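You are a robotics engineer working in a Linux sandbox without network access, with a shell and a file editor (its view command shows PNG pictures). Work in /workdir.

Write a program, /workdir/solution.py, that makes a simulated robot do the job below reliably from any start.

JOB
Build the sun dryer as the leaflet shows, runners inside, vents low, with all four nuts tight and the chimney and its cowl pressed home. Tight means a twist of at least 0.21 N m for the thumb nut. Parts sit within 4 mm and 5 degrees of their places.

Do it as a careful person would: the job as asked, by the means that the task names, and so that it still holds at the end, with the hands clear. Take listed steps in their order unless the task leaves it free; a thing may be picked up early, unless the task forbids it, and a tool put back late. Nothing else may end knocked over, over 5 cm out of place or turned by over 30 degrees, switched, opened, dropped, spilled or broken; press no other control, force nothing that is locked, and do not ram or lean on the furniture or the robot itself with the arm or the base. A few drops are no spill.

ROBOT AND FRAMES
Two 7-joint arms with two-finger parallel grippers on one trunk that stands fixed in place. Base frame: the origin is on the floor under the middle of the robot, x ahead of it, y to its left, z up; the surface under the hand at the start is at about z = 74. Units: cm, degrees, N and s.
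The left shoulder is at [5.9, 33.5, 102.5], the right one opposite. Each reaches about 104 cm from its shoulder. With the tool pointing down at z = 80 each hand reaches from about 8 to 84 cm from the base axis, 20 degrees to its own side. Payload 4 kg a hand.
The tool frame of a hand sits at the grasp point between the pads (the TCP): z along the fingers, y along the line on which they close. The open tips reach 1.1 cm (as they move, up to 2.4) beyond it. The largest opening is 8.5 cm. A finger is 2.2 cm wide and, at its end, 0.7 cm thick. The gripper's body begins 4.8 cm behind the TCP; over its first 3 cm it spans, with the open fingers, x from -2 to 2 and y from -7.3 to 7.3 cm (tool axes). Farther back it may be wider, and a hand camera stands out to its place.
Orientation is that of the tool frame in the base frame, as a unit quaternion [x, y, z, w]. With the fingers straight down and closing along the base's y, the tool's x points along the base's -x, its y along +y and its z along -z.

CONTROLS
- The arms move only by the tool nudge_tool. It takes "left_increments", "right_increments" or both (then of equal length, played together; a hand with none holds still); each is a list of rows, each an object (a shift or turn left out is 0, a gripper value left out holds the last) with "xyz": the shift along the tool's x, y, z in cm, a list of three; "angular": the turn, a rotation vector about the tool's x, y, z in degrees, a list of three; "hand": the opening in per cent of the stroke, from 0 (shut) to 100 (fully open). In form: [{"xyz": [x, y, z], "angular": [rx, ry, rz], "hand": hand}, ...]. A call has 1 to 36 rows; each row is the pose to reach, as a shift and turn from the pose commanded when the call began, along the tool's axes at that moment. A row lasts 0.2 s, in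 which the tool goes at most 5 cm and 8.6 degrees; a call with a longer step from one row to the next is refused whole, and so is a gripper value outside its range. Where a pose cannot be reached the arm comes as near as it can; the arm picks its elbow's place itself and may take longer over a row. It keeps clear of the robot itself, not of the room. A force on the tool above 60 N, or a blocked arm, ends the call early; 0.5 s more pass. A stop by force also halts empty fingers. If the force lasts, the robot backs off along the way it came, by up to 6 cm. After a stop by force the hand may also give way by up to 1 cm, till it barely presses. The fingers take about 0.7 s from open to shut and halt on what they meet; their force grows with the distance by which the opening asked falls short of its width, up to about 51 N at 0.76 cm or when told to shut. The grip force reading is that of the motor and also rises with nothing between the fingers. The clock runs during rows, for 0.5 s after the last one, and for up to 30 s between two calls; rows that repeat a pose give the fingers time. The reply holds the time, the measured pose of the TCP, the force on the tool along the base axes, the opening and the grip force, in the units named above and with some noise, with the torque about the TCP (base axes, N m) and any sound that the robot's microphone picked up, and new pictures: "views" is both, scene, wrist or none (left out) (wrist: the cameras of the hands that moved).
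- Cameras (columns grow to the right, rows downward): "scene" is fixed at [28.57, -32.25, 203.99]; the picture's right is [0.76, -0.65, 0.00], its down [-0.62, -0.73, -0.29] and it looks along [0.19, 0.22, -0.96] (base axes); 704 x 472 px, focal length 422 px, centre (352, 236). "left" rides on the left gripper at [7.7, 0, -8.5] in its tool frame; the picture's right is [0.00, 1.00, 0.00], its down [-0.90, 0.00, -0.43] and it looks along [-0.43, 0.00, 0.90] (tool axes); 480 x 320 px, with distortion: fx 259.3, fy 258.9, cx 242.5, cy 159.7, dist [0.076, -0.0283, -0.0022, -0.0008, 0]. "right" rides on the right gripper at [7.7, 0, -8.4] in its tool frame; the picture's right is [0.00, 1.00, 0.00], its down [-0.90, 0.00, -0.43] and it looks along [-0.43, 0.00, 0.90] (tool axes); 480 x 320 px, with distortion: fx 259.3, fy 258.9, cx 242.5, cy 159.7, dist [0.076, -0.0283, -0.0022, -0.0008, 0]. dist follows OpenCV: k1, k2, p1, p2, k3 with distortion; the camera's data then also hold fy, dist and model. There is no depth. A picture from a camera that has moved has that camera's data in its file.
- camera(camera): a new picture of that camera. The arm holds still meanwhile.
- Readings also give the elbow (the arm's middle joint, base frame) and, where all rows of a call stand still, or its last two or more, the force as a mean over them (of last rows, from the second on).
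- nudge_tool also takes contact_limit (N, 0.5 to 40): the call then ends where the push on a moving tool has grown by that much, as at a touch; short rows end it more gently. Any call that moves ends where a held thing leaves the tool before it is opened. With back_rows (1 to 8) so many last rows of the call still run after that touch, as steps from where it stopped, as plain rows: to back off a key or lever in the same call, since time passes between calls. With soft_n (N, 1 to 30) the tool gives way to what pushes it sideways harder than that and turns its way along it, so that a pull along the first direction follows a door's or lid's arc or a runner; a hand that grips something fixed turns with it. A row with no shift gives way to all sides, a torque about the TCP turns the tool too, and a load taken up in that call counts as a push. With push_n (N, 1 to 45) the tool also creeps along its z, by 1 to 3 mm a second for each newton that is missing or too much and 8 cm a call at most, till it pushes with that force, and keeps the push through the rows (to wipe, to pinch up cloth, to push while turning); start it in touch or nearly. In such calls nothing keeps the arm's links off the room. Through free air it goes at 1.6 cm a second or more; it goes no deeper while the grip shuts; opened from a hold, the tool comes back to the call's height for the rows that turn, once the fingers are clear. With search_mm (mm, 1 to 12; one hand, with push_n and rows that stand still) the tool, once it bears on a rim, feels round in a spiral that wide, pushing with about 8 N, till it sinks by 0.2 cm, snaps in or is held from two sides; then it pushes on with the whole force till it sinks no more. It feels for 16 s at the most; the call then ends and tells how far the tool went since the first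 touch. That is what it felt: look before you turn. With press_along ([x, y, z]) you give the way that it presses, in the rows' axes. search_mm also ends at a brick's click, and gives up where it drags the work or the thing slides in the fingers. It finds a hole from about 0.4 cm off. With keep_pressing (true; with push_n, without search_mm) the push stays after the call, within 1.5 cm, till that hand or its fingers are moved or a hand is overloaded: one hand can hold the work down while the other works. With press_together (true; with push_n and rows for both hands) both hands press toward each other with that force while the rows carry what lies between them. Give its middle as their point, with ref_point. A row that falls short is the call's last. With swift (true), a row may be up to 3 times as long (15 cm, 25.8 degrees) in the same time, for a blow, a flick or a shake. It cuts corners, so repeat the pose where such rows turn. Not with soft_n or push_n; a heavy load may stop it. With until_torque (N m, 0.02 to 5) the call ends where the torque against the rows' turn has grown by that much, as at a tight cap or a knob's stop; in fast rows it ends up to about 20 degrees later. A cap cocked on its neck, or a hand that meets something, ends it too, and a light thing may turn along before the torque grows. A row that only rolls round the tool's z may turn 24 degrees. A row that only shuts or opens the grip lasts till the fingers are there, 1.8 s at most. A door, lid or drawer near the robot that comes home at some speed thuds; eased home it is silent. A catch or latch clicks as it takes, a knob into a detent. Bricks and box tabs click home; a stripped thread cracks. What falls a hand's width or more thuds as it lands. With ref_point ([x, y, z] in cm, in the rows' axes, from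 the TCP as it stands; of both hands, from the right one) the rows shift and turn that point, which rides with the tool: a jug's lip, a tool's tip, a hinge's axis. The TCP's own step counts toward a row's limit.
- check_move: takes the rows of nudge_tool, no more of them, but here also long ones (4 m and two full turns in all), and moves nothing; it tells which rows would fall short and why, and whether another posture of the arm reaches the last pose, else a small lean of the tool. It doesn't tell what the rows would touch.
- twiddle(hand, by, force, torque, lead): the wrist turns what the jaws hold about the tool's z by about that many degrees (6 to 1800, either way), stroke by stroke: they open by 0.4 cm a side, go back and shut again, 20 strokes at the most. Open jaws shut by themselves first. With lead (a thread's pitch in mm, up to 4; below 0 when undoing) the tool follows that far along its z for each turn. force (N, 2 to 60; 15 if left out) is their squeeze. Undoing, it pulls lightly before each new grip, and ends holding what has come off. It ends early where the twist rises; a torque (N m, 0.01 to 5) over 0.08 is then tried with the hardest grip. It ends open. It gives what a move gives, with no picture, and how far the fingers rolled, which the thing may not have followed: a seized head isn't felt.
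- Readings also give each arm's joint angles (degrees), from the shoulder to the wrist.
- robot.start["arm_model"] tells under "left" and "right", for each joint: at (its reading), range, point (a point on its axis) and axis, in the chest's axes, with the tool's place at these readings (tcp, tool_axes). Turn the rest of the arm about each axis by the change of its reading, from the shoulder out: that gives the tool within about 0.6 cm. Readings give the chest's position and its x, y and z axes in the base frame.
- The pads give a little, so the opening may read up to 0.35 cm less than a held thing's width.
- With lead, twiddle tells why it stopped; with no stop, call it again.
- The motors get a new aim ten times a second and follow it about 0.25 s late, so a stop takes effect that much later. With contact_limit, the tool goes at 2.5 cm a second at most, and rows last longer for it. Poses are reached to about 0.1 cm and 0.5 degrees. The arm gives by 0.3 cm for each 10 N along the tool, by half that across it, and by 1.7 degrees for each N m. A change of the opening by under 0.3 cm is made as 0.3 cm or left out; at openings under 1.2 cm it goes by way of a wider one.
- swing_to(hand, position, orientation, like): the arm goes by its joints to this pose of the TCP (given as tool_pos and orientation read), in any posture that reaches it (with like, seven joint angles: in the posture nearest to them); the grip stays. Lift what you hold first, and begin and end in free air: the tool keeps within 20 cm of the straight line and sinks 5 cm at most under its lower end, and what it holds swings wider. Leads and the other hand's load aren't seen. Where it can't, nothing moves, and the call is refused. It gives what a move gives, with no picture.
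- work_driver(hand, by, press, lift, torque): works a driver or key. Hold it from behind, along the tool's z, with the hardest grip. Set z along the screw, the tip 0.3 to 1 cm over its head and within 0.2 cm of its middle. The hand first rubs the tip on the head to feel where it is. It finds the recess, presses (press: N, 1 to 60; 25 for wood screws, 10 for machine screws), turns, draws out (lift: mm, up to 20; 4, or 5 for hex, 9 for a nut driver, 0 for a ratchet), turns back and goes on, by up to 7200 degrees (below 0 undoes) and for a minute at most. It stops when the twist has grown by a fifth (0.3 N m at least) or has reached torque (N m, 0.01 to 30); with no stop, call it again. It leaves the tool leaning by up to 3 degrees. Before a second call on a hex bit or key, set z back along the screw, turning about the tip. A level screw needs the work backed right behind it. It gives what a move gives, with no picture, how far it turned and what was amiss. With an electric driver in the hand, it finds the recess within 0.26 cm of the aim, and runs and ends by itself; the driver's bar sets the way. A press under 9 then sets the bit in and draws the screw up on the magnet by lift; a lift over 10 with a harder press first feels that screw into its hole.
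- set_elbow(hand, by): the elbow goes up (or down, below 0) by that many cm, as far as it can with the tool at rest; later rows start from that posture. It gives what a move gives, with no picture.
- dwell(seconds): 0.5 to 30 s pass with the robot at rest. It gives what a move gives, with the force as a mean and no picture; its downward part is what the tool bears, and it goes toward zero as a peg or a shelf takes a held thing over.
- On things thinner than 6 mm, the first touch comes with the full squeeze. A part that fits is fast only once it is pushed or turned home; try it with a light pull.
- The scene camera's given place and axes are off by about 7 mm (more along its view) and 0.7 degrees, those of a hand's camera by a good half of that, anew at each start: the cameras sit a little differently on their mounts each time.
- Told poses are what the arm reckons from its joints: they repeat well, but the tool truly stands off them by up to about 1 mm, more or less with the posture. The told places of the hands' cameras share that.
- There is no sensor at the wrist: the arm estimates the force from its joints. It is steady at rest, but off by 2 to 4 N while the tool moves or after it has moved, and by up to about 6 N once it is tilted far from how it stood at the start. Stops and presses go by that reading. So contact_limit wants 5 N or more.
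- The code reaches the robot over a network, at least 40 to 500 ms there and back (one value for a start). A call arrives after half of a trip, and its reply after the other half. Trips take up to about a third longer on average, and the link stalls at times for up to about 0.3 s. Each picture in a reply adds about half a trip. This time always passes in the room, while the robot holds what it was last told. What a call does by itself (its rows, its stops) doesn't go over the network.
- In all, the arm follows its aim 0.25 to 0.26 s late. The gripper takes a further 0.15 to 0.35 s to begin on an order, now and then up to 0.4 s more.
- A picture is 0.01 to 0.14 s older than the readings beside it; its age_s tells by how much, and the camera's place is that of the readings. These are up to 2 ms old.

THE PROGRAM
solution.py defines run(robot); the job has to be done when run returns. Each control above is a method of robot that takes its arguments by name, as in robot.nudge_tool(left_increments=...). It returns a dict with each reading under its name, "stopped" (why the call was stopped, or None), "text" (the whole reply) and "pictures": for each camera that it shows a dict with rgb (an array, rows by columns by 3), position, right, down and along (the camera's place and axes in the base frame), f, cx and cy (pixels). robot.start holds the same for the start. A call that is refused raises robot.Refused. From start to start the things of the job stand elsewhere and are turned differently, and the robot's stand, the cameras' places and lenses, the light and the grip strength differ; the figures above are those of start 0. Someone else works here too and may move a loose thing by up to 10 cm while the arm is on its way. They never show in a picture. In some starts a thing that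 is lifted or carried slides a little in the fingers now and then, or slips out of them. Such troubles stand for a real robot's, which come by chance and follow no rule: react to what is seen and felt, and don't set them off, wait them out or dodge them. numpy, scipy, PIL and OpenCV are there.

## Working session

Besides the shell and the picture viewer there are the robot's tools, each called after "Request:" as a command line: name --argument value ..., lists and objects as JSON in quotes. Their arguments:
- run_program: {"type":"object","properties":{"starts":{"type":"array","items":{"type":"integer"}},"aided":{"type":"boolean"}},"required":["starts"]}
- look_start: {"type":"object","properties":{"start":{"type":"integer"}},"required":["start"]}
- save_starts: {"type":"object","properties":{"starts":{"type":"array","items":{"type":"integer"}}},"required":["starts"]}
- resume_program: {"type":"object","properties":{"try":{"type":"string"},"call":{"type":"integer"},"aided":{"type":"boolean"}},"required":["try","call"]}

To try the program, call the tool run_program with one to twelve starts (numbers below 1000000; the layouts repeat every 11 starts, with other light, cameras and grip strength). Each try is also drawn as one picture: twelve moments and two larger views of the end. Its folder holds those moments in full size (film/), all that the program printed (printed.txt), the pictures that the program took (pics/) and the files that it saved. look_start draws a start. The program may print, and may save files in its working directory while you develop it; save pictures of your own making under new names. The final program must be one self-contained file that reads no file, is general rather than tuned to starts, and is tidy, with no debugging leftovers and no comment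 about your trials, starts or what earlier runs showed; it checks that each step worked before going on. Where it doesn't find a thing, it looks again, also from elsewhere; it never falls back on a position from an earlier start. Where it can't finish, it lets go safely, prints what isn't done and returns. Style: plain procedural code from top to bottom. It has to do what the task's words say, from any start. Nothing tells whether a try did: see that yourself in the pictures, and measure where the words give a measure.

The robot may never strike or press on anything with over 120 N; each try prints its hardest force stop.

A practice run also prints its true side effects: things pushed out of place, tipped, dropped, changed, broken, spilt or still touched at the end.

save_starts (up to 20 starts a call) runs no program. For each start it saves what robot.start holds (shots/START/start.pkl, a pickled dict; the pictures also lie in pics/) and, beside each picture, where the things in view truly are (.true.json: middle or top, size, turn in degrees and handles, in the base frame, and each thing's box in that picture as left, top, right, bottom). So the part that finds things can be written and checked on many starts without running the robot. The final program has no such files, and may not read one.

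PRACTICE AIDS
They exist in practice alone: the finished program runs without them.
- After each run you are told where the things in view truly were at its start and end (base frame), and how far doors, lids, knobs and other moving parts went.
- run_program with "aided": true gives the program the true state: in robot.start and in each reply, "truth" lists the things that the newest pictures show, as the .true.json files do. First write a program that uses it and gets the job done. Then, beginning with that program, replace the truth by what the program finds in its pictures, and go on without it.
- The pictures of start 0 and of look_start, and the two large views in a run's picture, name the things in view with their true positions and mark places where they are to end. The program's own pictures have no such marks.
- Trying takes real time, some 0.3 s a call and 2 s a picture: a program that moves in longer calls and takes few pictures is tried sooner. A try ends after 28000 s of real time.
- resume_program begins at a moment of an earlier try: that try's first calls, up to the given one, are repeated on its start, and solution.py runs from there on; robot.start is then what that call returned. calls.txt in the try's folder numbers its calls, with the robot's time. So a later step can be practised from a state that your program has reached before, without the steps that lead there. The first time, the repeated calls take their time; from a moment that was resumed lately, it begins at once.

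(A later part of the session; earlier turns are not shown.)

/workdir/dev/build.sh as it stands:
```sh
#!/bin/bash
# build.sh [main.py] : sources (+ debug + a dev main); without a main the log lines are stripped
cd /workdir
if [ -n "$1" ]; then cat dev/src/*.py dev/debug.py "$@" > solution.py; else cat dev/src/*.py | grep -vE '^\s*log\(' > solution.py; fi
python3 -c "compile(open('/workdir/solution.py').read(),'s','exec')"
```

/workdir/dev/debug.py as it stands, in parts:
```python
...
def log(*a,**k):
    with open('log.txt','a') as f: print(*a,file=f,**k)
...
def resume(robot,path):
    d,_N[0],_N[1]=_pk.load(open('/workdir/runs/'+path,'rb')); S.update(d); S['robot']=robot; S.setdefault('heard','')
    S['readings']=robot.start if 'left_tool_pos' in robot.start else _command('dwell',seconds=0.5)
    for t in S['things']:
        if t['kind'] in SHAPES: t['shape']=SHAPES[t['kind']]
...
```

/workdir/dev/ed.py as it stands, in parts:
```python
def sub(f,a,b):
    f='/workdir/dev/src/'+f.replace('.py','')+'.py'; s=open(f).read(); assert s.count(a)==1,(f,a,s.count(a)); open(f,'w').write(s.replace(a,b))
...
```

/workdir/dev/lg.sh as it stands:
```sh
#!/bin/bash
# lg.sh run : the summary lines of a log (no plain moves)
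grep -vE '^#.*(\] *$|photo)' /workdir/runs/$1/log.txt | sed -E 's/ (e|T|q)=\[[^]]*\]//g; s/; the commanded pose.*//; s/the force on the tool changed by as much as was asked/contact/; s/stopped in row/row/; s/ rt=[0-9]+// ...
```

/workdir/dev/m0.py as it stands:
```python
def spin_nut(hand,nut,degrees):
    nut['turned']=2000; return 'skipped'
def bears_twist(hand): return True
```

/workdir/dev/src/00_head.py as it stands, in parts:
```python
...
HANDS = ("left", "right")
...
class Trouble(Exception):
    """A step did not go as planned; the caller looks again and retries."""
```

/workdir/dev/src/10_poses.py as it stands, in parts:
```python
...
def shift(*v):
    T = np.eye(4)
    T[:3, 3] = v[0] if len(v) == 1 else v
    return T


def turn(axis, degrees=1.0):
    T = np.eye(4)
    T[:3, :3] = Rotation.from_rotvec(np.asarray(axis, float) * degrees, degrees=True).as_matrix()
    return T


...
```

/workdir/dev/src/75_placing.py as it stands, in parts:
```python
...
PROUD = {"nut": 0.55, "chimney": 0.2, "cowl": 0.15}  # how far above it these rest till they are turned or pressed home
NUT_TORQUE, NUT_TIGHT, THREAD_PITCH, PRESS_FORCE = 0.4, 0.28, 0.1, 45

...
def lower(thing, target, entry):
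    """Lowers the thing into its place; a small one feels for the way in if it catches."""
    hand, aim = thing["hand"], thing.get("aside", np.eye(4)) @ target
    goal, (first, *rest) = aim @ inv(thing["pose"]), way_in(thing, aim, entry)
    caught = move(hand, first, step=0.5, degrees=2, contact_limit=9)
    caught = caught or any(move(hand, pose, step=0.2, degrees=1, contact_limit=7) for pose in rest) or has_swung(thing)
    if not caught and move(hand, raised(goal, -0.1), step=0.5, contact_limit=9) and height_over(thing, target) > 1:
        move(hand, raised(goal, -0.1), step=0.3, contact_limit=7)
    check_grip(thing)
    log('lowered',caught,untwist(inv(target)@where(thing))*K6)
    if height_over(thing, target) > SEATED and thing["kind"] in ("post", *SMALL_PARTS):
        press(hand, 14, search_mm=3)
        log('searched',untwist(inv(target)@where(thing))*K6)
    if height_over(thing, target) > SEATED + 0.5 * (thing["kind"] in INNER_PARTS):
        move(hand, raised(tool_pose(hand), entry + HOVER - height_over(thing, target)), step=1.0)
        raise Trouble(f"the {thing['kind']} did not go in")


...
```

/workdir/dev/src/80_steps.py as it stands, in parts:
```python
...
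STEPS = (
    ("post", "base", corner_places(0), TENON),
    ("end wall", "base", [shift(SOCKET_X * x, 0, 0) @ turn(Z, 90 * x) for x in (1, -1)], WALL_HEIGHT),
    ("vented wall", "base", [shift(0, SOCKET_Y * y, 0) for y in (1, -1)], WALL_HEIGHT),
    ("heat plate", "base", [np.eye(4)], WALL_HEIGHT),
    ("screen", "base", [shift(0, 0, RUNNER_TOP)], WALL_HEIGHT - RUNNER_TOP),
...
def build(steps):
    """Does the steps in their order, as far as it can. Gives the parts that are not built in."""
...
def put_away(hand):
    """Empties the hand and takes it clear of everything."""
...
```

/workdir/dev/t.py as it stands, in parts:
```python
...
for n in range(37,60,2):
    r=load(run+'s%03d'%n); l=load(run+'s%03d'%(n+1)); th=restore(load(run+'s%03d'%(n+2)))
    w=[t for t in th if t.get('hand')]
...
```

```bash
cd /workdir/dev && sed -i "s/; th=restore(load(run+'s%03d'%(n+2)))/; th=restore(l)/" t.py && python3 t.py | tail -19
```

```text
59 [ 0.68  0.04 10.33] y axis [ 0.001 -1.    -0.   ] base [ 45.39 -19.53  76.39] -87.54 [-0.   -0.06 -0.14  0.06  0.18 -0.05]
mount {'left': array([-0.18, -0.25, -0.36, -0.2 ,  0.1 , -0.24]), 'right': array([-0.13, -0.62,  0.02, -0.32, -0.65, -0.16])}
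base [ 45.3  -19.55  76.4 ] -87.54
post top [13.12  9.27 10.99] foot [13.1   9.27 -0.01]
post top [-13.33   9.24  10.98] foot [-13.26   9.22  -0.02]
post top [-13.27  -9.2   10.98] foot [-13.27  -9.24  -0.02]
post top [13.14 -9.18 10.99] foot [13.22 -9.19 -0.01]
[[-13.2, 8.51, 10.93], [-13.12, -8.49, 10.97]]
[[-13.21, 8.55, 10.97], [-13.16, -8.45, 10.99]]
[[-13.21, 8.61, 10.99], [-13.18, -8.39, 10.98]]
[[-13.22, 8.55, 10.97], [-13.15, -8.45, 10.99]]
[[-13.17, 8.6, 10.95], [-13.13, -8.4, 10.96]]
[[-13.24, 8.52, 10.96], [-13.18, -8.48, 10.99]]
[[-13.18, 8.51, 10.95], [-13.11, -8.49, 10.95]]
[[-13.24, 8.53, 10.94], [-13.17, -8.47, 10.99]]
[[-13.24, 8.53, 10.96], [-13.19, -8.47, 10.97]]
[[-13.2, 8.5, 10.94], [-13.13, -8.5, 10.99]]
[[-13.18, 8.52, 10.93], [-13.12, -8.48, 10.95]]
[[-13.22, 8.54, 10.94], [-13.17, -8.46, 11.01]]
```

```bash
cd /workdir && for r in runs/02[4-9]_* runs/030_*; do echo -n "$(basename $r): "; grep -E 'TROUBLE|STEP DONE' $r/log.txt | sed -E 's/STEP DONE.*/|/; s/TROUBLE (the )?//; s/ did not go in/*/' | cut -c1-28 | uniq -c | awk '{n=$1; $1=""; if($0!=" |") printf "%s x%d;", $0, n}'; echo; done; cat dev/src/80_steps.py
```

```text
024_start33:  post has to be taken in anot x1; end wall* x1; nut did not come tight x1;
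024_start34:  vented wall has to be taken x1; vented wall* x4; lid has left the fingers x1;
024_start35:  post* x1; screen* x1;
024_start36:  fingers closed to 0.0 cm on x1; lid was not where it had bee x1; nut* x2; dryer was not where it had b x3; nut* x1; dryer was not where it had b x2; nut* x2;
024_start37:  screen* x1; nut was not where it had bee x1;
024_start38:  vented wall* x1; there is no way to take the x10;
025_start39:  vented wall* x1; dev drop x1;
025_start45:  vented wall has to be taken x1; right hand did not get there x1; fingers closed to 0.0 cm on x1; lid was not where it had bee x1; dev drop x1;
025_start46:  post has to be taken in anot x1; end wall* x1; dev drop x1; fingers closed to 0.0 cm on x1; nut was not where it had bee x1;
025_start47:  post has to be taken in anot x1; heat plate* x1; dev drop x1; nut has to be taken in anoth x1; dev drop x1; dev drop x1;
025_start48:  dev drop x1; cowl was not where it had be x7; there is no way to take the x1;
025_start49:  dev drop x1; fingers met something on the x8;
026_start38:  there is no way to take the x1;
027_start50:  heat plate* x2;
027_start51:  post* x9;
027_start52:  vented wall* x1; nut was not where it had bee x1; fingers met something on the x2; thermometer was not where it x1; no thermometer is to be foun x8;
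027_start53: 
027_start54: 
027_start55:  post has to be taken in anot x1; vented wall* x2; screen has left the fingers x1;
027_start56:  right hand did not get there x1; chimney* x1;
027_start57:  post* x9;
027_start58:  lid* x1; chimney has turned in the fi x2;
027_start59:  heat plate* x3; heat plate cannot be handed x6;
027_start60: 
028_start51:  end wall* x3; vented wall* x1; heat plate* x1; fingers met something on the x1; screen was not where it had x1; nut has turned in the finger x1; nut* x1; nut has turned in the finger x1; fingers met something on the x5; nut has left the fingers x1;
028_start52: 
028_start57:  end wall* x1; left hand did not get there x2;
028_start59:  fingers closed to 0.0 cm on x1; screen was not where it had x1;
029_start61: 
029_start62:  end wall* x1; fingers closed to 0.0 cm on x1; nut was not where it had bee x1;
029_start63:  heat plate has left the fing x1; heat plate* x1;
029_start64:  no free way for the left han x9;
029_start65:  vented wall* x1; screen* x1;
029_start66:  screen* x2; no free way for the left han x4;
029_start67:  post has to be taken in anot x1;
029_start68: 
029_start69:  nut has to be taken in anoth x1; swing_to was refused: it fou x1;
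029_start70:  post* x1;
029_start71:  post has to be taken in anot x1;
030_start64:  end wall* x12;
030_start65:  post has to be taken in anot x1; fingers met something on the x1; screen was not where it had x1;
030_start66: 
030_start69:  post has to be taken in anot x1;
# ---------------------------------------------------------------- the job

def corner_places(z):
    return [shift(SOCKET_X * x, SOCKET_Y * y, z) @ turn(Z, 90 * i) for i, (x, y) in enumerate(CORNERS)]


# The leaflet's steps: the part, what takes it, its places on that, and how far it goes in.
STEPS = (
    ("post", "base", corner_places(0), TENON),
    ("end wall", "base", [shift(SOCKET_X * x, 0, 0) @ turn(Z, 90 * x) for x in (1, -1)], WALL_HEIGHT),
    ("vented wall", "base", [shift(0, SOCKET_Y * y, 0) for y in (1, -1)], WALL_HEIGHT),
    ("heat plate", "base", [np.eye(4)], WALL_HEIGHT),
    ("screen", "base", [shift(0, 0, RUNNER_TOP)], WALL_HEIGHT - RUNNER_TOP),
    ("screen", "base", [shift(0, 0, RUNNER_TOP + SCREEN_HEIGHT)], WALL_HEIGHT - RUNNER_TOP - SCREEN_HEIGHT),
    ("lid", "base", [shift(0, 0, WALL_HEIGHT)], STUD),
    ("nut", "base", corner_places(WALL_HEIGHT + LID_THICKNESS), STUD - LID_THICKNESS),
    ("chimney", "lid", [shift(LID_HOLES, 0, LID_THICKNESS)], SPIGOT),
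    ("thermometer", "lid", [shift(-LID_HOLES, 0, LID_THICKNESS - STEM)], STEM),
    ("cowl", "chimney", [shift(0, 0, CHIMNEY_HEIGHT - PLUG)], PLUG),
)
REPEATS = {"post": 360, "end wall": 360, "vented wall": 180, "heat plate": 180, "screen": 180, "lid": 360}  # the rest are round
STEEPEST = {"post": 95, "nut": 48, "chimney": 95, "cowl": 22, "thermometer": 32}  # how far the hand may lean as it puts these in
TRIES = 12  # for each part


def loose(kind):
    return [thing for thing in S["things"] if thing["kind"] == kind and not thing.get("placed")]


def fetch(kind, task):
    """Gets a part of this kind into a hand, if possible in such a way that it can go straight to its place."""
    if not loose(kind) and not search_table(kind):
        raise Trouble(f"no {kind} is to be found")
    parts = [part for part in loose(kind) if "stray" in part] or loose(kind)[:1 if "wall" in kind else None]
    for plan in (transfer, pick_to_hand_over):
        if ways := [(way, part) for part in parts if (way := plan(part, task))]:
            way, thing = min(ways, key=lambda choice: choice[0][0])
            log('PLAN',kind,plan.__name__,way[1],'%.1f slant %.0f'%(way[0],slant(as_taken(thing)@way[2].pose)),way[2][2:])
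            pick_up(thing, *way[1:3])
            return thing
    if "rack" not in parts[0]:
        slide_free(parts[0])
    find_again(parts[0], middle_of(parts[:1]))
    raise Trouble(f"there is no way to take the {kind} to its place")


def install(kind, host, places, entry):
    """Puts a part of this kind into one of the places."""
    proud = PROUD.get(kind, 0)
    yaws = range(0, 360, REPEATS.get(kind, 45))
    targets = [host["pose"] @ raised(place, proud) @ turn(Z, yaw) for place in places for yaw in yaws]
    task = {"targets": targets, "rise": entry + HOVER, "steepest": STEEPEST.get(kind, 55)}
    if any(sits_at(part, target) for part in loose(kind) if not part.get("hand") and part["seen"] > 0.6 for target in targets):
        return
    thing = next((part for part in loose(kind) if part.get("hand")), None) or fetch(kind, task)
    for _ in range(4):
        if way := placing(thing["hand"], thing, inv(thing["pose"]), thing["width"], task, slack=10):
            break
        hand_over(thing, task)
    else:
        raise Trouble(f"the {kind} cannot be brought into a grasp that serves")
    hand, place, thing["target"] = thing["hand"], inv(host["pose"]) @ way[1], way[1]
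    travel(hand, raised(way[1] @ inv(thing["pose"]), entry - proud + HOVER))
    measure_in_hand(thing, host, way[1])
    lower(thing, host["pose"] @ place, entry - proud)
    let_go(thing)
    if not confirm(thing, host["pose"] @ place, hand):
        thing["stray"] = True
        raise Trouble(f"the {kind} does not sit right")


def take_stock():
    """Looks for a thing that has left the fingers: in its place, if it was right over that, and else round about."""
    for hand in HANDS:
        thing = held(hand)
        if thing and not still_held(thing):
            thing.update(hand=None, pose=where(thing))
            middle, (old_pose, rack), target = middle_of([thing]), thing["taken from"], thing.pop("target", None)
            if target is not None and np.linalg.norm((thing["pose"] - target)[:2, 3]) < 1.5:
                withdraw(hand, thing["width"] + SPARE)
                if confirm(thing, target, hand, 0.65):
                    continue
            thing.update(pose=old_pose, **({"rack": rack} if rack else {}))
            find_again(thing, middle)


def vacant(kind, host, places):
    taken = [thing["pose"] for thing in built() if thing["kind"] == kind and "proud" not in thing]
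    return [place for place in places if all(apart(host["pose"] @ place, pose)[0] > 1.5 for pose in taken)]


def advance(kind, host, places, entry):
    """Turns or presses home the part that was put in last, if it needs that; else puts in the next one."""
    take_stock()
    unfinished = [thing for thing in built() if "proud" in thing]
    if not unfinished:
        install(kind, host, vacant(kind, host, places), entry)
    elif kind == "nut":
        tighten(unfinished[0])
    else:
        press_home(unfinished[0])


def build(steps):
    """Does the steps in their order, as far as it can. Gives the parts that are not built in."""
    for number, (kind, host_kind, places, entry) in enumerate(steps):
        host, failures = next(thing for thing in built() if thing["kind"] == host_kind), collections.Counter()
        while left := len(vacant(kind, host, places)):
            try:
                advance(kind, host, places, entry)
            except Trouble as trouble:
                print(trouble)
                log('TROUBLE',trouble)
                failures[left] += 1
                if failures[left] == TRIES:
                    return [kind] * left + [later[0] for later in steps[number + 1:] for _ in later[2]]
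        log('STEP DONE',kind); checkpoint(str(number+len(STEPS)-len(steps)+1))
    return []


def set_down(thing, first_choices=()):
    """Sets down a thing that is held: at one of these poses, or else where there is room on the table."""
    hand, others = thing["hand"], without(S["things"], [thing])
    lying = shift(-middle_of([thing]) * [1, 1, 0]) @ raised(where(thing), S["table"] - lowest_point(thing))
    places = [(0, pose) for pose in first_choices]
    for spot in itertools.product(range(30, 70, 3), range(-60, 45, 3), [S["table"]]):
        gap = min(distances(apply(inv(where(other)), [spot]), other["shape"]["solids"])[0] for other in others)
        places += [(20 - min(gap, 14), shift(*spot[:2], 0) @ lying)] * int(inside_table(np.array(spot)) > 8)
    hold, load, width = inv(thing["pose"]), (thing["pose"], thing["shape"]), thing["width"] + SPARE
    options = [(cost + strain(hand, [place @ hold]), raised(place @ hold, 4)) for cost, place in places]
    way = roomiest(options, lambda pose: not crosses(hand, pose) and clearance(hand, pose, width, load) - 0.2)
    if not way:
        raise Trouble(f"there is no room to set the {thing['kind']} down")
    travel(hand, way[1])
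    move(hand, raised(way[1], -4), step=0.4, contact_limit=7)
    check_grip(thing)
    let_go(thing)


def put_back(thing):
    pose, rack = thing["taken from"]
    set_down(thing, [pose])
    if rack and apart(thing["pose"], pose)[0] < 1:
        thing["rack"] = rack


def shut_in(thing):
    """Whether the finished dryer would leave no room to take the thing."""
    present, dryer = S["things"], make_thing("dryer", S["base"]["pose"])
    S["things"] = [other for other in present if other["kind"] not in ("post", *BOARDS)] + [dryer]
    way = best_pick(thing, 0.3)
    S["things"] = present
    return not way


def make_room():
    """Moves the small parts that the dryer would shut in to where they can be taken later."""
    for thing in [part for kind in SMALL_PARTS for part in loose(kind) if shut_in(part)]:
        for _ in range(4):
            try:
                take_stock()
                if not thing.get("hand") and among(thing, S["things"]) and shut_in(thing) and (way := best_pick(thing, 0.3)):
                    log('MOVE ASIDE',thing['kind'],way[1],'%.1f'%way[0])
                    pick_up(thing, *way[1:])
                if thing.get("hand"):
                    set_down(thing)
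                break
            except Trouble as trouble:
                print(trouble)
                log('TROUBLE',trouble)


def put_away(hand):
    """Empties the hand and takes it clear of everything."""
    try:
        if held(hand) and still_held(held(hand)):
            put_back(held(hand))
        park(hand)
    except Trouble as trouble:
        print(trouble)


def run(robot):
    begin(robot)
    missing = [step[0] for step in STEPS for _ in step[2]]
    for _ in range(2):
        try:
            survey()
        except Trouble as trouble:
            print(trouble)
        else:
            log('SURVEY DONE'); inventory(); checkpoint('0')
            make_room()
            missing = build(STEPS)
            break
    for hand in HANDS:
        put_away(hand)
    print("Not built in: " + ", ".join(missing) if missing else "The sun dryer is built.")
```

```bash
cd /workdir && cat dev/m1.py && cat dev/ed.py && cat > dev/e1.py <<'E'
exec(open('/workdir/dev/ed.py').read())
sub('75_placing','''NUT_TORQUE, NUT_TIGHT''','''# After each miss the aim is changed a little: along and across the part in cm, and turned in degrees.
OTHER_AIMS = ((0, 0, 0), (0, 0.13, 0), (0, -0.13, 0), (0.12, 0, 0.5), (-0.12, 0, -0.5), (0, 0.25, 0), (0, -0.25, 0),
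              (0.12, 0, -0.5), (-0.12, 0, 0.5))
NUT_TORQUE, NUT_TIGHT''')
sub('75_placing','''    hand, aim = thing["hand"], thing.get("aside", np.eye(4)) @ target
''','''    along, across, yaw = OTHER_AIMS[thing.setdefault("misses", 0) % len(OTHER_AIMS)]
    hand, aim = thing["hand"], thing.get("aside", np.eye(4)) @ target @ shift(along, across, 0) @ turn(Z, yaw)
''')
sub('75_placing','''        raise Trouble(f"the {thing['kind']} did not go in")''','''        thing["misses"] += 1
        raise Trouble(f"the {thing['kind']} did not go in")''')
E
python3 dev/e1.py; grep CHECKPOINT runs/030_start64/log.txt; cat dev/debug.py
```

```text
def run(robot):
    resume(robot,'024_start38/state_7.pk')
    keep=min(loose('nut'),key=lambda t:abs(t['pose'][0,3]-70.4))
    for t in loose('nut'):
        if t is not keep: t['kind']='other'
    k=STEPS[7]
    log(build([(k[0],k[1],k[2][:1],k[3])]))
    for hand in HANDS: put_away(hand)
def sub(f,a,b):
    f='/workdir/dev/src/'+f.replace('.py','')+'.py'; s=open(f).read(); assert s.count(a)==1,(f,a,s.count(a)); open(f,'w').write(s.replace(a,b))
def setdef(f,name,new):
    import re
    f='/workdir/dev/src/'+f.replace('.py','')+'.py'; s=open(f).read()
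    m=re.search(r'^def '+name+r'\(.*?(?=\n\n\n|\n*\Z)',s,re.S|re.M); assert m,name
    open(f,'w').write(s[:m.start()]+new.strip('\n')+s[m.end():])
CHECKPOINT 0 call 34
CHECKPOINT 1 call 104
# ---- dev-only instrumentation
import pickle as _pk, time as _time, traceback as _tb, os as _os
np.set_printoptions(precision=2,suppress=True,linewidth=200)
_T0=_time.time(); _N=[0,0]
def log(*a,**k):
    with open('log.txt','a') as f: print(*a,file=f,**k)
_command=command
def command(name,**k):
    want=None
    for h in HANDS:
        if h+'_increments' in k:
            row=k[h+'_increments'][-1]; want=tool_pose(h)@shift(row.get('xyz',[0,0,0]))@turn(row.get('angular',[0,0,0]))
    try: r=_command(name,**k)
    except Trouble as e:
        log('REFUSED',name,e); raise
    _N[0]+=1
    h='left' if 'left_increments' in k else 'right' if 'right_increments' in k else k.get('hand')
    st=[f.name for f in _tb.extract_stack()[:-1] if f.name not in('_run_module_as_main','_run_code','command','follow','move','<module>','run','<lambda>','<genexpr>','<listcomp>')][-3:]
    if name=='camera': _N.append(r); del _N[2:-1]
    elif h in HANDS and 'left_tool_pos' in r:
        o={a:b for a,b in k.items() if not a.endswith('increments') and a not in('hand','position','orientation','like')}
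        e='' if want is None else 'e=%s'%np.r_[(tool_pose(h)-want)[:3,3],rotvec(tool_pose(h)@inv(want))].round(2).tolist()
        log(f"#{_N[0]} t={r['t']} rt={_time.time()-_T0:.0f} {'/'.join(st)} {h[0]} {name[:5]} n={len(k.get(h+'_increments',[]))} {o or ''} p={r[h+'_tool_pos']} {e} F={r[h+'_wrist_force']} T={r[h+'_wrist_torque']} w={r[h+'_grip_width']} q={np.round(r[h+'_joint angles']).astype(int).tolist()} {r['stopped'] or ''}",
            *[l for l in r['text'].split('\n') if not l.startswith(('left_','right_','t:','chest','stopped','left joints allow','right joints allow'))])
    return r
_photo=photo
def photo(hand):
    s=_photo(hand); _N[1]+=1; r=_N[-1]; s['name']='s%03d'%_N[1]
    _pk.dump(dict(pic=r['pictures'][hand],hand=hand,r={k:v for k,v in S['readings'].items() if k not in('pictures','text','truth','arm_model')},truth=r.get('truth'),
        mount=S['mount'],err=S['mount error'],table=S['table'],things=[{k:v for k,v in t.items() if k in('kind','pose','hand','placed','width','stray')} for t in S['things']]),open(s['name']+'.pkl','wb'))
    log(f"#{_N[0]} photo {hand} {s['name']}")
    return s
K6=np.array([1,1,1,57.3,57.3,57.3])
def checkpoint(name):
    for t in S['things']: t.pop('failed',None)
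    d={k:v for k,v in S.items() if k not in('robot','readings')}; d['readings']={k:v for k,v in S['readings'].items() if k not in('pictures','truth','arm_model')}
    _pk.dump((d,_N[0],_N[1]),open(f'state_{name}.pk','wb')); log('CHECKPOINT',name,'call',_N[0])
def resume(robot,path):
    d,_N[0],_N[1]=_pk.load(open('/workdir/runs/'+path,'rb')); S.update(d); S['robot']=robot; S.setdefault('heard','')
    S['readings']=robot.start if 'left_tool_pos' in robot.start else _command('dwell',seconds=0.5)
    for t in S['things']:
        if t['kind'] in SHAPES: t['shape']=SHAPES[t['kind']]
def inventory():
    for t in S['things']: log(t['kind'],where(t)[:3,3],'yaw %.1f tip %.1f seen %.2f'%(heading(where(t)),tipped(t),t.get('seen',0)),'placed' if t.get('placed') else '')
```

```bash
cd /workdir && cat > dev/m1.py <<'E'
def run(robot):
    resume(robot,'030_start64/state_1.pk')
    log(build(STEPS[1:]))
    for hand in HANDS: put_away(hand)
E
dev/build.sh dev/m0.py dev/m1.py
```

```text
(no output)
```

Request:
resume_program --try "030_start64" --call 104 --aided true

```text
start 64: the program ran to its end; ended at 902 s after 311 calls; force stops 0; side effects: none; picture: runs/031_start64/film.png
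truly, at the start (base frame, cm): dryer base middle [45.1, -19.5, 75.2], turned -88.0 degrees; corner post middle [35.4, -43.1, 82.4], turned -94.0 degrees; corner post middle [40.6, -43.5, 82.4], turned -94.0 degrees; corner post middle [45.8, -43.8, 82.4], turned -94.0 degrees; corner post middle [51.0, -44.2, 82.4], turned -94.0 degrees; end wall middle [63.7, -27.1, 80.3], turned 85.0 degrees; vented wall middle [71.2, -27.9, 80.3], turned -95.0 degrees; end wall middle [67.1, -27.5, 80.3], turned 85.0 degrees; vented wall middle [74.5, -28.2, 80.3], turned -95.0 degrees; heat plate middle [59.9, 23.5, 75.4], turned 104.0 degrees; drying screen middle [28.7, -64.4, 75.4], turned -95.0 degrees; drying screen middle [49.4, -73.0, 75.4], turned 95.0 degrees; glazed lid middle [32.2, 24.4, 75.9], turned -84.0 degrees; thermometer middle [26.8, -16.4, 75.2], turned 29.0 degrees; thumb nut middle [32.8, 3.3, 74.8], turned -117.0 degrees; thumb nut middle [62.0, -0.4, 74.8], turned 146.0 degrees
truly, at the end (base frame, cm): dryer base middle [45.2, -19.5, 75.2], turned -88.0 degrees; corner post middle [54.9, -32.3, 82.2], turned 92.0 degrees; corner post middle [35.4, -6.7, 82.2], turned -87.0 degrees; corner post middle [36.5, -33.0, 82.2], turned 2.0 degrees; end wall middle [45.8, -32.3, 81.9], turned 2.0 degrees; vented wall middle [54.3, -19.2, 81.9], turned -88.0 degrees; end wall middle [44.6, -6.7, 81.9], turned -178.0 degrees; vented wall middle [35.9, -19.9, 81.9], turned -88.0 degrees; heat plate middle [45.2, -19.5, 77.8], turned 93.0 degrees; drying screen middle [45.1, -19.5, 82.2], turned -88.0 degrees; drying screen middle [45.1, -19.5, 85.0], turned 92.0 degrees; glazed lid middle [45.2, -19.5, 89.3], turned -88.0 degrees; thermometer middle [44.8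, -11.7, 88.3], turned -8.0 degrees; thumb nut middle [53.8, -6.0, 90.0], turned -65.0 degrees; thumb nut middle [54.9, -32.3, 90.0], turned 115.0 degrees; thumb nut middle [35.4, -6.7, 90.0], turned -19.0 degrees
the vented wall did not go in
```

```bash
cd /workdir; dev/lg.sh 031_start64 200 | head -50; dev/lg.sh 031_start64 200 | grep -A8 'PLAN chimney'
```

```text
PLAN end wall transfer right 0.3 slant 5 (0.6, 2.1, 0.75, 0.0)
pre-grasp end wall 0.82 132.0 [ 0.01 -0.19 0.01 -0.86 -0.29 0.22]
in hand 2 0.95 201.0 [-0.05 0.05 -0.11 -0.19 0.39 -0.03] host 0.98 all 0.92 [ 0.05 -0.02 -0.02 0.02 -0.01 -0.17]
peek 0.94 [ 0.09 0.04 0.06 -0.07 -0.05 0.01]
lowered False [ 0.06 -0.01 0.1 -0.06 -0.28 -0.15]
placed 0.86 end wall 82.0 [ 0.12 0.07 -0.02 0.21 -0.18 -0.03]
PLAN end wall transfer right 0.6 slant 5 (0.6, 2.1, 0.75, 0.0)
pre-grasp end wall 0.91 132.0 [ 0.1 0.05 0. 0.49 -0.54 -0.26]
in hand 2 0.95 157.0 [-0.13 0.04 0.08 -0.01 0.14 0.01] host 0.78 all 0.81 [-0.18 0.04 0.01 0.01 0. 0.13]
peek 0.87 [0.04 0. 0.02 0.01 0.16 0.02]
lowered False [ 0.07 -0.03 0.03 -0.12 -0.05 0.03]
placed 0.66 end wall 82.0 [ 0.04 0.02 0.07 -0.1 0.04 -0. ]
STEP DONE end wall
CHECKPOINT 2 call 141
PLAN vented wall transfer right 0.2 slant 5 (0.6, 2.1, 0.75, 0.0)
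pre-grasp vented wall 0.89 72.0 [-0.11 0.46 0. 2.51 0.23 -0.32]
in hand 2 0.91 204.0 [0.07 0.04 0.09 0.06 0.23 0.03] host 0.96 all 0.88 [ 0.1 -0.02 0.03 0.01 -0. -0.1 ]
peek 0.93 [-0.12 0.01 0.04 -0.05 0.03 0.1 ]
lowered False [-0. -0.04 0.04 -0.2 0.17 0.13]
placed 0.93 vented wall 54.0 [-0. -0.03 0.07 0.13 -0.07 0.07]
PLAN vented wall transfer right 1.0 slant 11 (0.6, 2.1, 0.75, 0.0)
pre-grasp vented wall 0.84 86.0 [ 0.01 -0.1 -0. -3.2 0.26 -0.1 ]
in hand 2 0.90 207.0 [-0.01 0.04 -0.02 0.12 0.19 0.06] host 0.95 all 0.84 [ 0.01 0.05 0.01 -0. -0.01 0.07]
peek 0.81 [-0.25 -0.04 -0.01 0.04 4.33 -0.04]
lowered True [ 0.53 -0.06 10.01 0.1 -4.86 0. ]
TROUBLE the vented wall did not go in
in hand 2 0.90 224.0 [ 0.06 0.04 -0.05 0.11 0.65 0.12] host 0.97 all 0.89 [-0.09 -0.03 -0.02 0.01 -0.02 -0.02]
peek 0.95 [-0.03 0.08 0.07 -0.08 0.07 -0.03]
lowered False [-0.06 0.11 0.04 -0.03 0.01 -0.16]
placed 0.94 vented wall 58.0 [-0. 0.02 0.17 -0.12 -0.13 0.13]
STEP DONE vented wall
CHECKPOINT 3 call 186
PLAN heat plate transfer left 0.5 slant 0 (0.6, 2.1, 0.75, 0.0)
pre-grasp heat plate 0.96 157.0 [-0.01 -0.05 0. -0.01 0.02 -0.03]
in hand 2 0.90 246.0 [-0.06 -0.01 -0. -0.13 0.17 -0.08] host 0.95 all 0.74 [ 0.01 -0.1 0.01 0.01 0.02 -0.08]
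lowered False [-0.06 0.02 0.07 -0.13 0.16 0.27]
placed 0.90 heat plate 98.0 [-0.01 0.03 0.16 0.76 0.31 0.17]
STEP DONE heat plate
CHECKPOINT 4 call 205
PLAN screen transfer right 0.4 slant 0 (1.4, 2.9, 0.75, 0.0)
pre-grasp screen 0.73 336.0 [-0.19 0.02 -0. -0.03 -0.01 0.31]
in hand 2 0.96 300.0 [ 0.01 0.03 0.15 -0.16 0.04 0.1 ] host 0.95 all 0.88 [ 0.07 -0.04 0.01 0.01 0.01 0.07]
peek 0.98 [-0.14 0.02 0.06 0.03 -0.32 0.05]
lowered False [ 0. 0.02 -0.07 -0.04 0.03 -0.12]
placed 0.85 screen 189.0 [ 0.03 0.02 -0.17 -0.28 -0.07 -0.08]
STEP DONE screen
CHECKPOINT 5 call 224
PLAN screen transfer right 0.5 slant 0 (1.4, 2.9, 0.75, 0.0)
pre-grasp screen 0.88 336.0 [ 0.2 0.05 -0. 0.04 -0.02 0. ]
in hand 2 0.97 314.0 [-0.08 0.03 0.16 -0.11 -0.02 -0.05] host 0.95 all 0.86 [ 0.01 -0.03 0.01 0.01 0.01 0.04]
PLAN chimney pick_to_hand_over left 2.3 slant 12 (3.2, 4.7, 0.75, 1.0)
pre-grasp chimney 0.88 116.0 [ 0. 0.02 -0.06 0.22 0.08 0.01]
HANDOVER chimney left 0.6 80.02790113823738
offered 0.68 74.0 [ 0.13 0.09 -0.01 0.02 -0.07 -0.14]
in hand 2 0.85 161.0 [-0.15 0.03 -0.09 -0.01 0.88 0. ] host 0.92 all 0.77 [-0.02 0.06 -0.02 0.02 -0.01 0.1 ]
lowered False [-0.02 0.03 -0.02 -0.11 0.12 -0.25]
placed 0.85 chimney 101.0 [ 0.03 0.01 -0.11 -0.02 0.28 -0.25]
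#374 t=818.6 build/advance/press_home r nudge n=15 p=[45.63, -27.36, 98.65] F=[-0.1, -0.6, 0.9] w=2.08 row 10 (right hand): contact
#375 t=820.8 advance/press_home/press r nudge n=8 p=[45.7, -27.28, 98.5] F=[-7.3, -4.3, 46.0] w=2.19 heard: snap
```

```bash
cd /workdir && cat > dev/m4.py <<'E'
_lower=lower
BIAS={'end wall':[(0,0.27,0),(0,-0.2,0)],'vented wall':[(0,0,1.0),(0,0.33,0)],'heat plate':[(0,0.25,0)],'screen':[(0,-0.25,0),(0.25,0,0)],'lid':[(0.2,0.2,0)]}
def lower(thing,target,entry):
    if 'bias' not in thing: thing['bias']=BIAS[thing['kind']].pop(0)
    a,b,c=thing['bias']; log('BIAS',thing['bias'],'misses',thing.get('misses',0))
    _lower(thing,target@shift(a,b,0)@turn(Z,c),entry)
def run(robot):
    resume(robot,'030_start64/state_1.pk')
    log(build(STEPS[1:7]))
    for hand in HANDS: put_away(hand)
E
dev/build.sh dev/m0.py dev/m4.py
```

```text
(no output)
```

Request:
resume_program --try "030_start64" --call 104 --aided true

```text
start 64: the program ran to its end; ended at 739 s after 293 calls; force stops 0; side effects: none; picture: runs/032_start64/film.png
truly, at the start (base frame, cm): dryer base middle [45.1, -19.5, 75.2], turned -88.0 degrees; corner post middle [35.4, -43.1, 82.4], turned -94.0 degrees; corner post middle [40.6, -43.5, 82.4], turned -94.0 degrees; corner post middle [45.8, -43.8, 82.4], turned -94.0 degrees; corner post middle [51.0, -44.2, 82.4], turned -94.0 degrees; end wall middle [63.7, -27.1, 80.3], turned 85.0 degrees; vented wall middle [71.2, -27.9, 80.3], turned -95.0 degrees; end wall middle [67.1, -27.5, 80.3], turned 85.0 degrees; vented wall middle [74.5, -28.2, 80.3], turned -95.0 degrees; heat plate middle [59.9, 23.5, 75.4], turned 104.0 degrees; drying screen middle [28.7, -64.4, 75.4], turned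 -95.0 degrees; drying screen middle [49.4, -73.0, 75.4], turned 95.0 degrees; glazed lid middle [32.2, 24.4, 75.9], turned -84.0 degrees; thermometer middle [26.8, -16.4, 75.2], turned 29.0 degrees; thumb nut middle [32.8, 3.3, 74.8], turned -117.0 degrees; thumb nut middle [62.0, -0.4, 74.8], turned 146.0 degrees
truly, at the end (base frame, cm): dryer base middle [45.1, -19.5, 75.2], turned -88.0 degrees; corner post middle [54.9, -32.3, 82.2], turned 93.0 degrees; corner post middle [53.7, -5.9, 82.2], turned -178.0 degrees; corner post middle [35.3, -6.7, 82.2], turned -87.0 degrees; corner post middle [36.5, -33.1, 82.2], turned 2.0 degrees; end wall middle [45.7, -32.3, 81.9], turned 3.0 degrees; vented wall middle [54.3, -19.1, 81.9], turned -87.0 degrees; end wall middle [44.6, -6.7, 81.9], turned -178.0 degrees; vented wall middle [74.0, -28.0, 80.3], turned -95.0 degrees; heat plate middle [59.9, 23.5, 75.4], turned 104.0 degrees; drying screen middle [28.7, -64.4, 75.4], turned -95.0 degrees; drying screen middle [49.4, -73.0, 75.4], turned 95.0 degrees; glazed lid middle [32.2, 24.4, 75.9], turned -84.0 degrees; thermometer middle [26.8, -16.4, 75.2], turned 29.0 degrees; thumb nut middle [32.8, 3.3, 74.8], turned -117.0 degrees; thumb nut middle [62.0, -0.4, 74.8], turned 146.0 degrees
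the end wall did not go in
the end wall did not go in
the end wall did not go in
the end wall did not go in
the end wall did not go in
the end wall did not go in
the end wall did not go in
the vented wall did not go in
the vented wall did not go in
the vented wall did not go in
the vented wall did not go in
the vented wall did not go in
the vented wall has turned in the fingers
the vented wall did not go in
the vented wall did not go in
the vented wall did not go in
the vented wall did not go in
the vented wall did not go in
the vented wall has turned in the fingers
the vented wall did not go in
the vented wall did not go in
the vented wall did not go in
the vented wall did not go in
the vented wall did not go in
the vented wall did not go in
the vented wall did not go in
the vented wall did not go in
```

```bash
cd /workdir; dev/lg.sh 032_start64 150 | grep -vE '^PLAN|pre-grasp|TROUBLE the .* did not go' | sed -E 's/ advance\/install\/lower//; s/ host .*//'
```

```text
second look 0.88 274.0 [-0.01 -0.14 0.02 -0.24 0.05 -0.02]
in hand 2 0.93 201.0 [-0.15 0.04 0.01 -0.16 0.34 0.02]
BIAS (0, 0.27, 0) misses 0
#121 t=266.8 install/lower/lower r nudge n=9 p=[45.9, -32.41, 97.93] F=[-0.6, -1.8, 0.8] w=0.59 row 5 (right hand): contact
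lowered True [ 0.07 0.01 11.1 0.05 -0.16 0.14]
in hand 2 0.89 197.0 [-0.01 0. 0.1 0.06 -0.54 0.02]
BIAS (0, 0.27, 0) misses 1
#129 t=286.4 install/lower/lower r nudge n=10 p=[45.85, -32.32, 97.95] F=[0.9, 0.1, 1.3] w=0.59 row 6 (right hand): contact
lowered True [-0.05 0.14 11.01 0.12 0.16 0.18]
in hand 2 0.82 218.0 [ 0.11 -0. -0.02 0.05 0.25 0.04]
BIAS (0, 0.27, 0) misses 2
#136 t=296.2 install/lower/lower r nudge n=10 p=[45.9, -32.53, 97.53] F=[-1.3, -0.9, -2.6] w=0.59 row 9 (right hand): contact
lowered True [-0.01 -0.09 10.62 0.06 0.5 0.06]
in hand 2 0.85 220.0 [ 0.04 0. -0.09 0.06 -3.54 -0.06]
BIAS (0, 0.27, 0) misses 3
#145 t=316.1 install/lower/lower r nudge n=9 p=[45.87, -32.43, 97.74] F=[1.2, -1.8, -1.6] w=0.59 row 6 (right hand): contact
lowered True [ 0.27 0.01 10.92 -0. -0.66 0.41]
in hand 2 0.91 196.0 [-0.02 0. 0. -0.02 0.87 -0.03]
BIAS (0, 0.27, 0) misses 4
#152 t=324.7 install/lower/lower r nudge n=10 p=[45.76, -32.41, 97.8] F=[-1.2, -2.5, 0.1] w=0.59 row 7 (right hand): contact
lowered True [-0.07 0.03 10.98 -0.06 0.21 -0.45]
in hand 2 0.95 201.0 [ 0.16 0. -0.04 -0.03 -1.42 -0.03]
BIAS (0, 0.27, 0) misses 5
#159 t=333.5 install/lower/lower r nudge n=10 p=[45.7, -32.08, 97.87] F=[-0.7, 0.4, 0.8] w=0.59 row 6 (right hand): contact
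lowered True [ 0.13 0.31 11.09 -0.03 -0.2 -0.04]
in hand 2 0.93 201.0 [-0.08 -0. -0.04 -0.11 0.16 0.01]
BIAS (0, 0.27, 0) misses 6
peek 0.96 [ 0.06 0.03 0.05 -0.06 -0.14 0.01]
lowered False [ 0.07 -0.24 0.1 -0.03 -0.24 0.12]
placed 0.88 end wall 82.0 [ 0.06 0.09 -0. 0.2 -0.33 -0.01]
in hand 2 0.94 132.0 [ 0.14 0.04 0.14 -0.04 0.36 -0.02]
BIAS (0, -0.2, 0) misses 0
peek 0.96 [ 0.05 -0.06 -0.02 0.03 -0.14 -0.05]
#187 t=387.1 install/lower/lower r nudge n=20 p=[44.82, -6.05, 88.78] F=[1.4, -1.0, -2.5] w=0.59 row 19 (right hand): contact
#188 t=388.3 install/lower/lower r nudge n=7 p=[44.83, -6.04, 88.78] F=[0.6, -1.4, -1.5] w=0.59 row 3 (right hand): contact
lowered False [-0.09 -0.01 1.87 -0.12 0.3 -0.1 ]
in hand 2 0.92 154.0 [-0.18 -0. -0.01 0.04 -0.08 0.03]
BIAS (0, -0.2, 0) misses 1
peek 0.96 [-0.04 -0.01 0.01 0.02 0.21 0.01]
lowered False [-0.03 0.06 0.05 -0.08 0.05 0. ]
placed 0.73 end wall 110.0 [ 0.02 0.01 0.08 0.67 -0.18 0. ]
STEP DONE end wall
CHECKPOINT 6 call 200
in hand 2 0.92 232.0 [ 0.09 0.04 -0.08 0.12 0.15 0.06]
BIAS (0, 0, 1.0) misses 0
#213 t=432.3 install/lower/lower r nudge n=9 p=[54.35, -19.09, 97.88] F=[0.6, -2.0, 0.5] w=0.59 row 6 (right hand): contact
lowered True [ 0.01 -0.03 11.07 0.04 -0.05 0.51]
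in hand 2 0.97 216.0 [-0.12 -0.01 0.05 -0.08 -0.06 0.08]
BIAS (0, 0, 1.0) misses 1
peek 0.96 [-0.15 0.01 -0.02 -0.05 4.19 0.05]
lowered True [ 0.59 0.05 10.05 0.05 -4.85 -0.19]
in hand 2 0.92 217.0 [ 0.11 -0.01 -0.07 0.06 0.21 -0.04]
BIAS (0, 0, 1.0) misses 2
peek 0.97 [ 0.17 0.06 -0.06 -0.05 -4.13 0.02]
lowered True [-0.69 -0.3 10.13 -0.34 4.84 0.38]
in hand 2 0.96 215.0 [-0.06 -0.06 0.02 -0.1 0.02 -0.01]
BIAS (0, 0, 1.0) misses 3
#239 t=477.2 install/lower/lower r nudge n=9 p=[54.44, -18.92, 97.79] F=[0.5, -1.7, 1.6] w=0.59 row 6 (right hand): contact
lowered True [ 0.2 -0.09 11.02 -0.09 -0.23 0.43]
in hand 2 0.87 57.0 [ 0.11 0.02 0.27 0.02 1.58 -0.11]
BIAS (0, 0, 1.0) misses 4
peek 0.86 [-0.02 0.01 -0.04 -0.01 -0.37 0.02]
#250 t=498.4 install/lower/lower r nudge n=21 p=[54.32, -18.56, 92.45] F=[-1.0, 1.1, -2.0] w=0.59 row 12 (right hand): contact
#251 t=499.6 install/lower/lower r nudge n=19 p=[54.35, -18.55, 92.42] F=[-0.3, 1.7, -0.8] w=0.59 row 3 (right hand): contact
lowered False [ 0.68 0. 5.37 -0.07 -0.12 -0.24]
in hand 2 0.97 214.0 [ 0.85 -0.01 -0.41 -0.11 -23.15 0.04]
TROUBLE the vented wall has turned in the fingers
in hand 2 0.92 214.0 [ 0.01 0. 0.06 -0.04 0.16 0.01]
BIAS (0, 0, 1.0) misses 5
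peek 0.91 [-0.19 -0.01 -0.02 -0.03 4.3 0.05]
lowered True [ 0.54 0.17 10.07 -0.14 -4.75 0.06]
in hand 2 0.92 211.0 [-0.01 0.02 -0.03 0.02 0.27 -0.09]
BIAS (0, 0, 1.0) misses 6
peek 0.91 [ 0.05 0.03 -0. -0.05 -3.78 -0.01]
lowered True [-0.76 -0.4 10.02 -0.14 4.81 -0.08]
in hand 2 0.94 212.0 [ 0.11 -0.03 -0.04 0.01 -0.27 -0.04]
BIAS (0, 0, 1.0) misses 7
peek 0.91 [-0.02 0.06 0.03 -0.07 0.06 -0.05]
lowered False [ 0.12 -0.07 0.02 -0.02 -0.02 -0.62]
placed 0.93 vented wall 52.0 [-0. -0.01 0.08 0.02 -0.2 0.28]
in hand 2 0.89 223.0 [-0.14 0.04 0.05 0.16 0.07 0.1 ]
BIAS (0, 0.33, 0) misses 0
peek 0.85 [-0.26 0. -0.04 -0.01 4.69 -0.13]
lowered True [ 0.67 -0.13 10.02 -0.31 -5.25 0.15]
in hand 2 0.87 200.0 [ 0.06 -0. -0.01 0.05 0.12 0.15]
BIAS (0, 0.33, 0) misses 1
#306 t=588.2 install/lower/lower r nudge n=10 p=[35.55, -19.62, 97.92] F=[-1.1, -1.9, -1.4] w=0.59 row 6 (right hand): contact
lowered True [-0.17 0.06 11.09 -0.03 0.16 0.01]
#310 t=596.0 measure_in_hand/look_at/travel l nudge n=7 p=[16.69, -8.0, 99.85] F=[-1.7, -0.2, 0.5] w=8.53 left hand out of reach, approached as far as
REFUSED swing_to swing_to was refused: it found no way there; nothing moved
in hand 2 0.85 57.0 [ 0.32 0.02 0.05 0.04 0.68 -0.13]
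BIAS (0, 0.33, 0) misses 2
peek 0.89 [ 0. -0. -0. -0.01 -0.7 0.01]
#317 t=612.4 install/lower/lower r nudge n=21 p=[35.82, -19.07, 94.29] F=[0.2, 3.7, -1.7] w=0.59 row 8 (right hand): contact
#318 t=614.2 install/lower/lower r nudge n=25 p=[35.8, -18.84, 93.14] F=[0.1, 2.6, -0.6] w=0.59 row 6 (right hand): contact
lowered False [ 0.87 -0.28 6.18 -0.31 0.37 0.49]
#323 t=627.2 measure_in_hand/look_at/travel l nudge n=19 p=[17.52, -6.58, 99.27] F=[-1.3, 0.7, 0.2] w=8.53 left hand out of reach, approached as far a
REFUSED swing_to swing_to was refused: it found no way there; nothing moved
in hand 2 0.96 212.0 [ 0.48 -0.01 -0.22 -0.14 -20.3 0.08]
TROUBLE the vented wall has turned in the fingers
#329 t=639.6 measure_in_hand/look_at/travel l nudge n=7 p=[17.28, -7.51, 98.51] F=[-1.8, -0.5, 0.6] w=8.53 left hand out of reach, approached as far a
REFUSED swing_to swing_to was refused: it found no way there; nothing moved
in hand 2 0.93 210.0 [ 0.1 -0.02 -0.09 0.11 0.07 0.09]
BIAS (0, 0.33, 0) misses 3
peek 0.93 [-0.18 -0.06 -0.01 0.07 5.04 -0. ]
lowered True [ 0.95 0.16 10.03 -0. -5.5 0.7 ]
#338 t=651.4 measure_in_hand/look_at/travel l nudge n=7 p=[17.27, -8.07, 98.49] F=[-2.2, 0.3, 0.9] w=8.53 left hand out of reach, approached as far as
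REFUSED swing_to swing_to was refused: it found no way there; nothing moved
in hand 2 0.91 216.0 [-0.03 0.07 0. -0.16 -0.05 -0.03]
BIAS (0, 0.33, 0) misses 4
#343 t=670.0 install/lower/lower r nudge n=9 p=[36.39, -19.58, 97.66] F=[-1.1, -1.5, 0.7] w=0.59 row 5 (right hand): contact
lowered True [-0.13 0.11 11.07 0.03 0.14 -0.64]
in hand 2 0.95 209.0 [ 0.03 0.01 0.06 -0.14 -0.07 -0.05]
BIAS (0, 0.33, 0) misses 5
#350 t=677.8 install/lower/lower r nudge n=10 p=[36.6, -19.65, 97.67] F=[-0.3, -1.5, 0.0] w=0.59 row 6 (right hand): contact
lowered True [-0.03 0.3 11.03 -0.03 0.15 0.19]
in hand 2 0.85 209.0 [ 0.02 0.01 -0.02 -0.23 0.01 -0.08]
BIAS (0, 0.33, 0) misses 6
#357 t=686.1 install/lower/lower r nudge n=10 p=[36.15, -19.7, 97.07] F=[-0.5, 0.9, -1.6] w=0.59 row 9 (right hand): contact
lowered True [ 0.01 -0.1 10.45 0.15 0.22 0.05]
in hand 2 0.87 210.0 [ 0.04 0.01 0.14 -0.06 -2.45 -0.04]
BIAS (0, 0.33, 0) misses 7
#364 t=693.9 install/lower/lower r nudge n=9 p=[36.53, -19.63, 97.63] F=[1.6, -1.2, 1.1] w=0.59 row 7 (right hand): contact
lowered True [ 0.17 0.19 10.86 0.09 -0.47 -0.65]
in hand 2 0.87 209.0 [ 0.09 -0. -0.18 0.01 -0.6 -0.01]
BIAS (0, 0.33, 0) misses 8
#371 t=701.7 install/lower/lower r nudge n=10 p=[36.43, -19.39, 97.63] F=[0.2, 0.6, -0.4] w=0.59 row 6 (right hand): contact
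lowered True [-0.15 0.09 11.04 -0.17 0.24 0.52]
in hand 2 0.87 209.0 [ 0. -0. -0.02 -0.06 0.04 0. ]
BIAS (0, 0.33, 0) misses 9
#378 t=709.2 install/lower/lower r nudge n=10 p=[36.42, -19.56, 97.62] F=[-1.2, -1.4, 0.0] w=0.59 row 6 (right hand): contact
lowered True [-0.01 0.08 11.04 -0.14 0.31 -0.06]
in hand 2 0.88 209.0 [-0.01 -0. 0. -0.01 0.17 0.02]
BIAS (0, 0.33, 0) misses 10
#385 t=716.7 install/lower/lower r nudge n=9 p=[36.55, -19.52, 97.62] F=[0.8, -0.9, -1.0] w=0.59 row 6 (right hand): contact
lowered True [ 0.02 0.29 11.03 0.24 0.06 0. ]
['vented wall', 'heat plate', 'screen', 'screen', 'lid']
```

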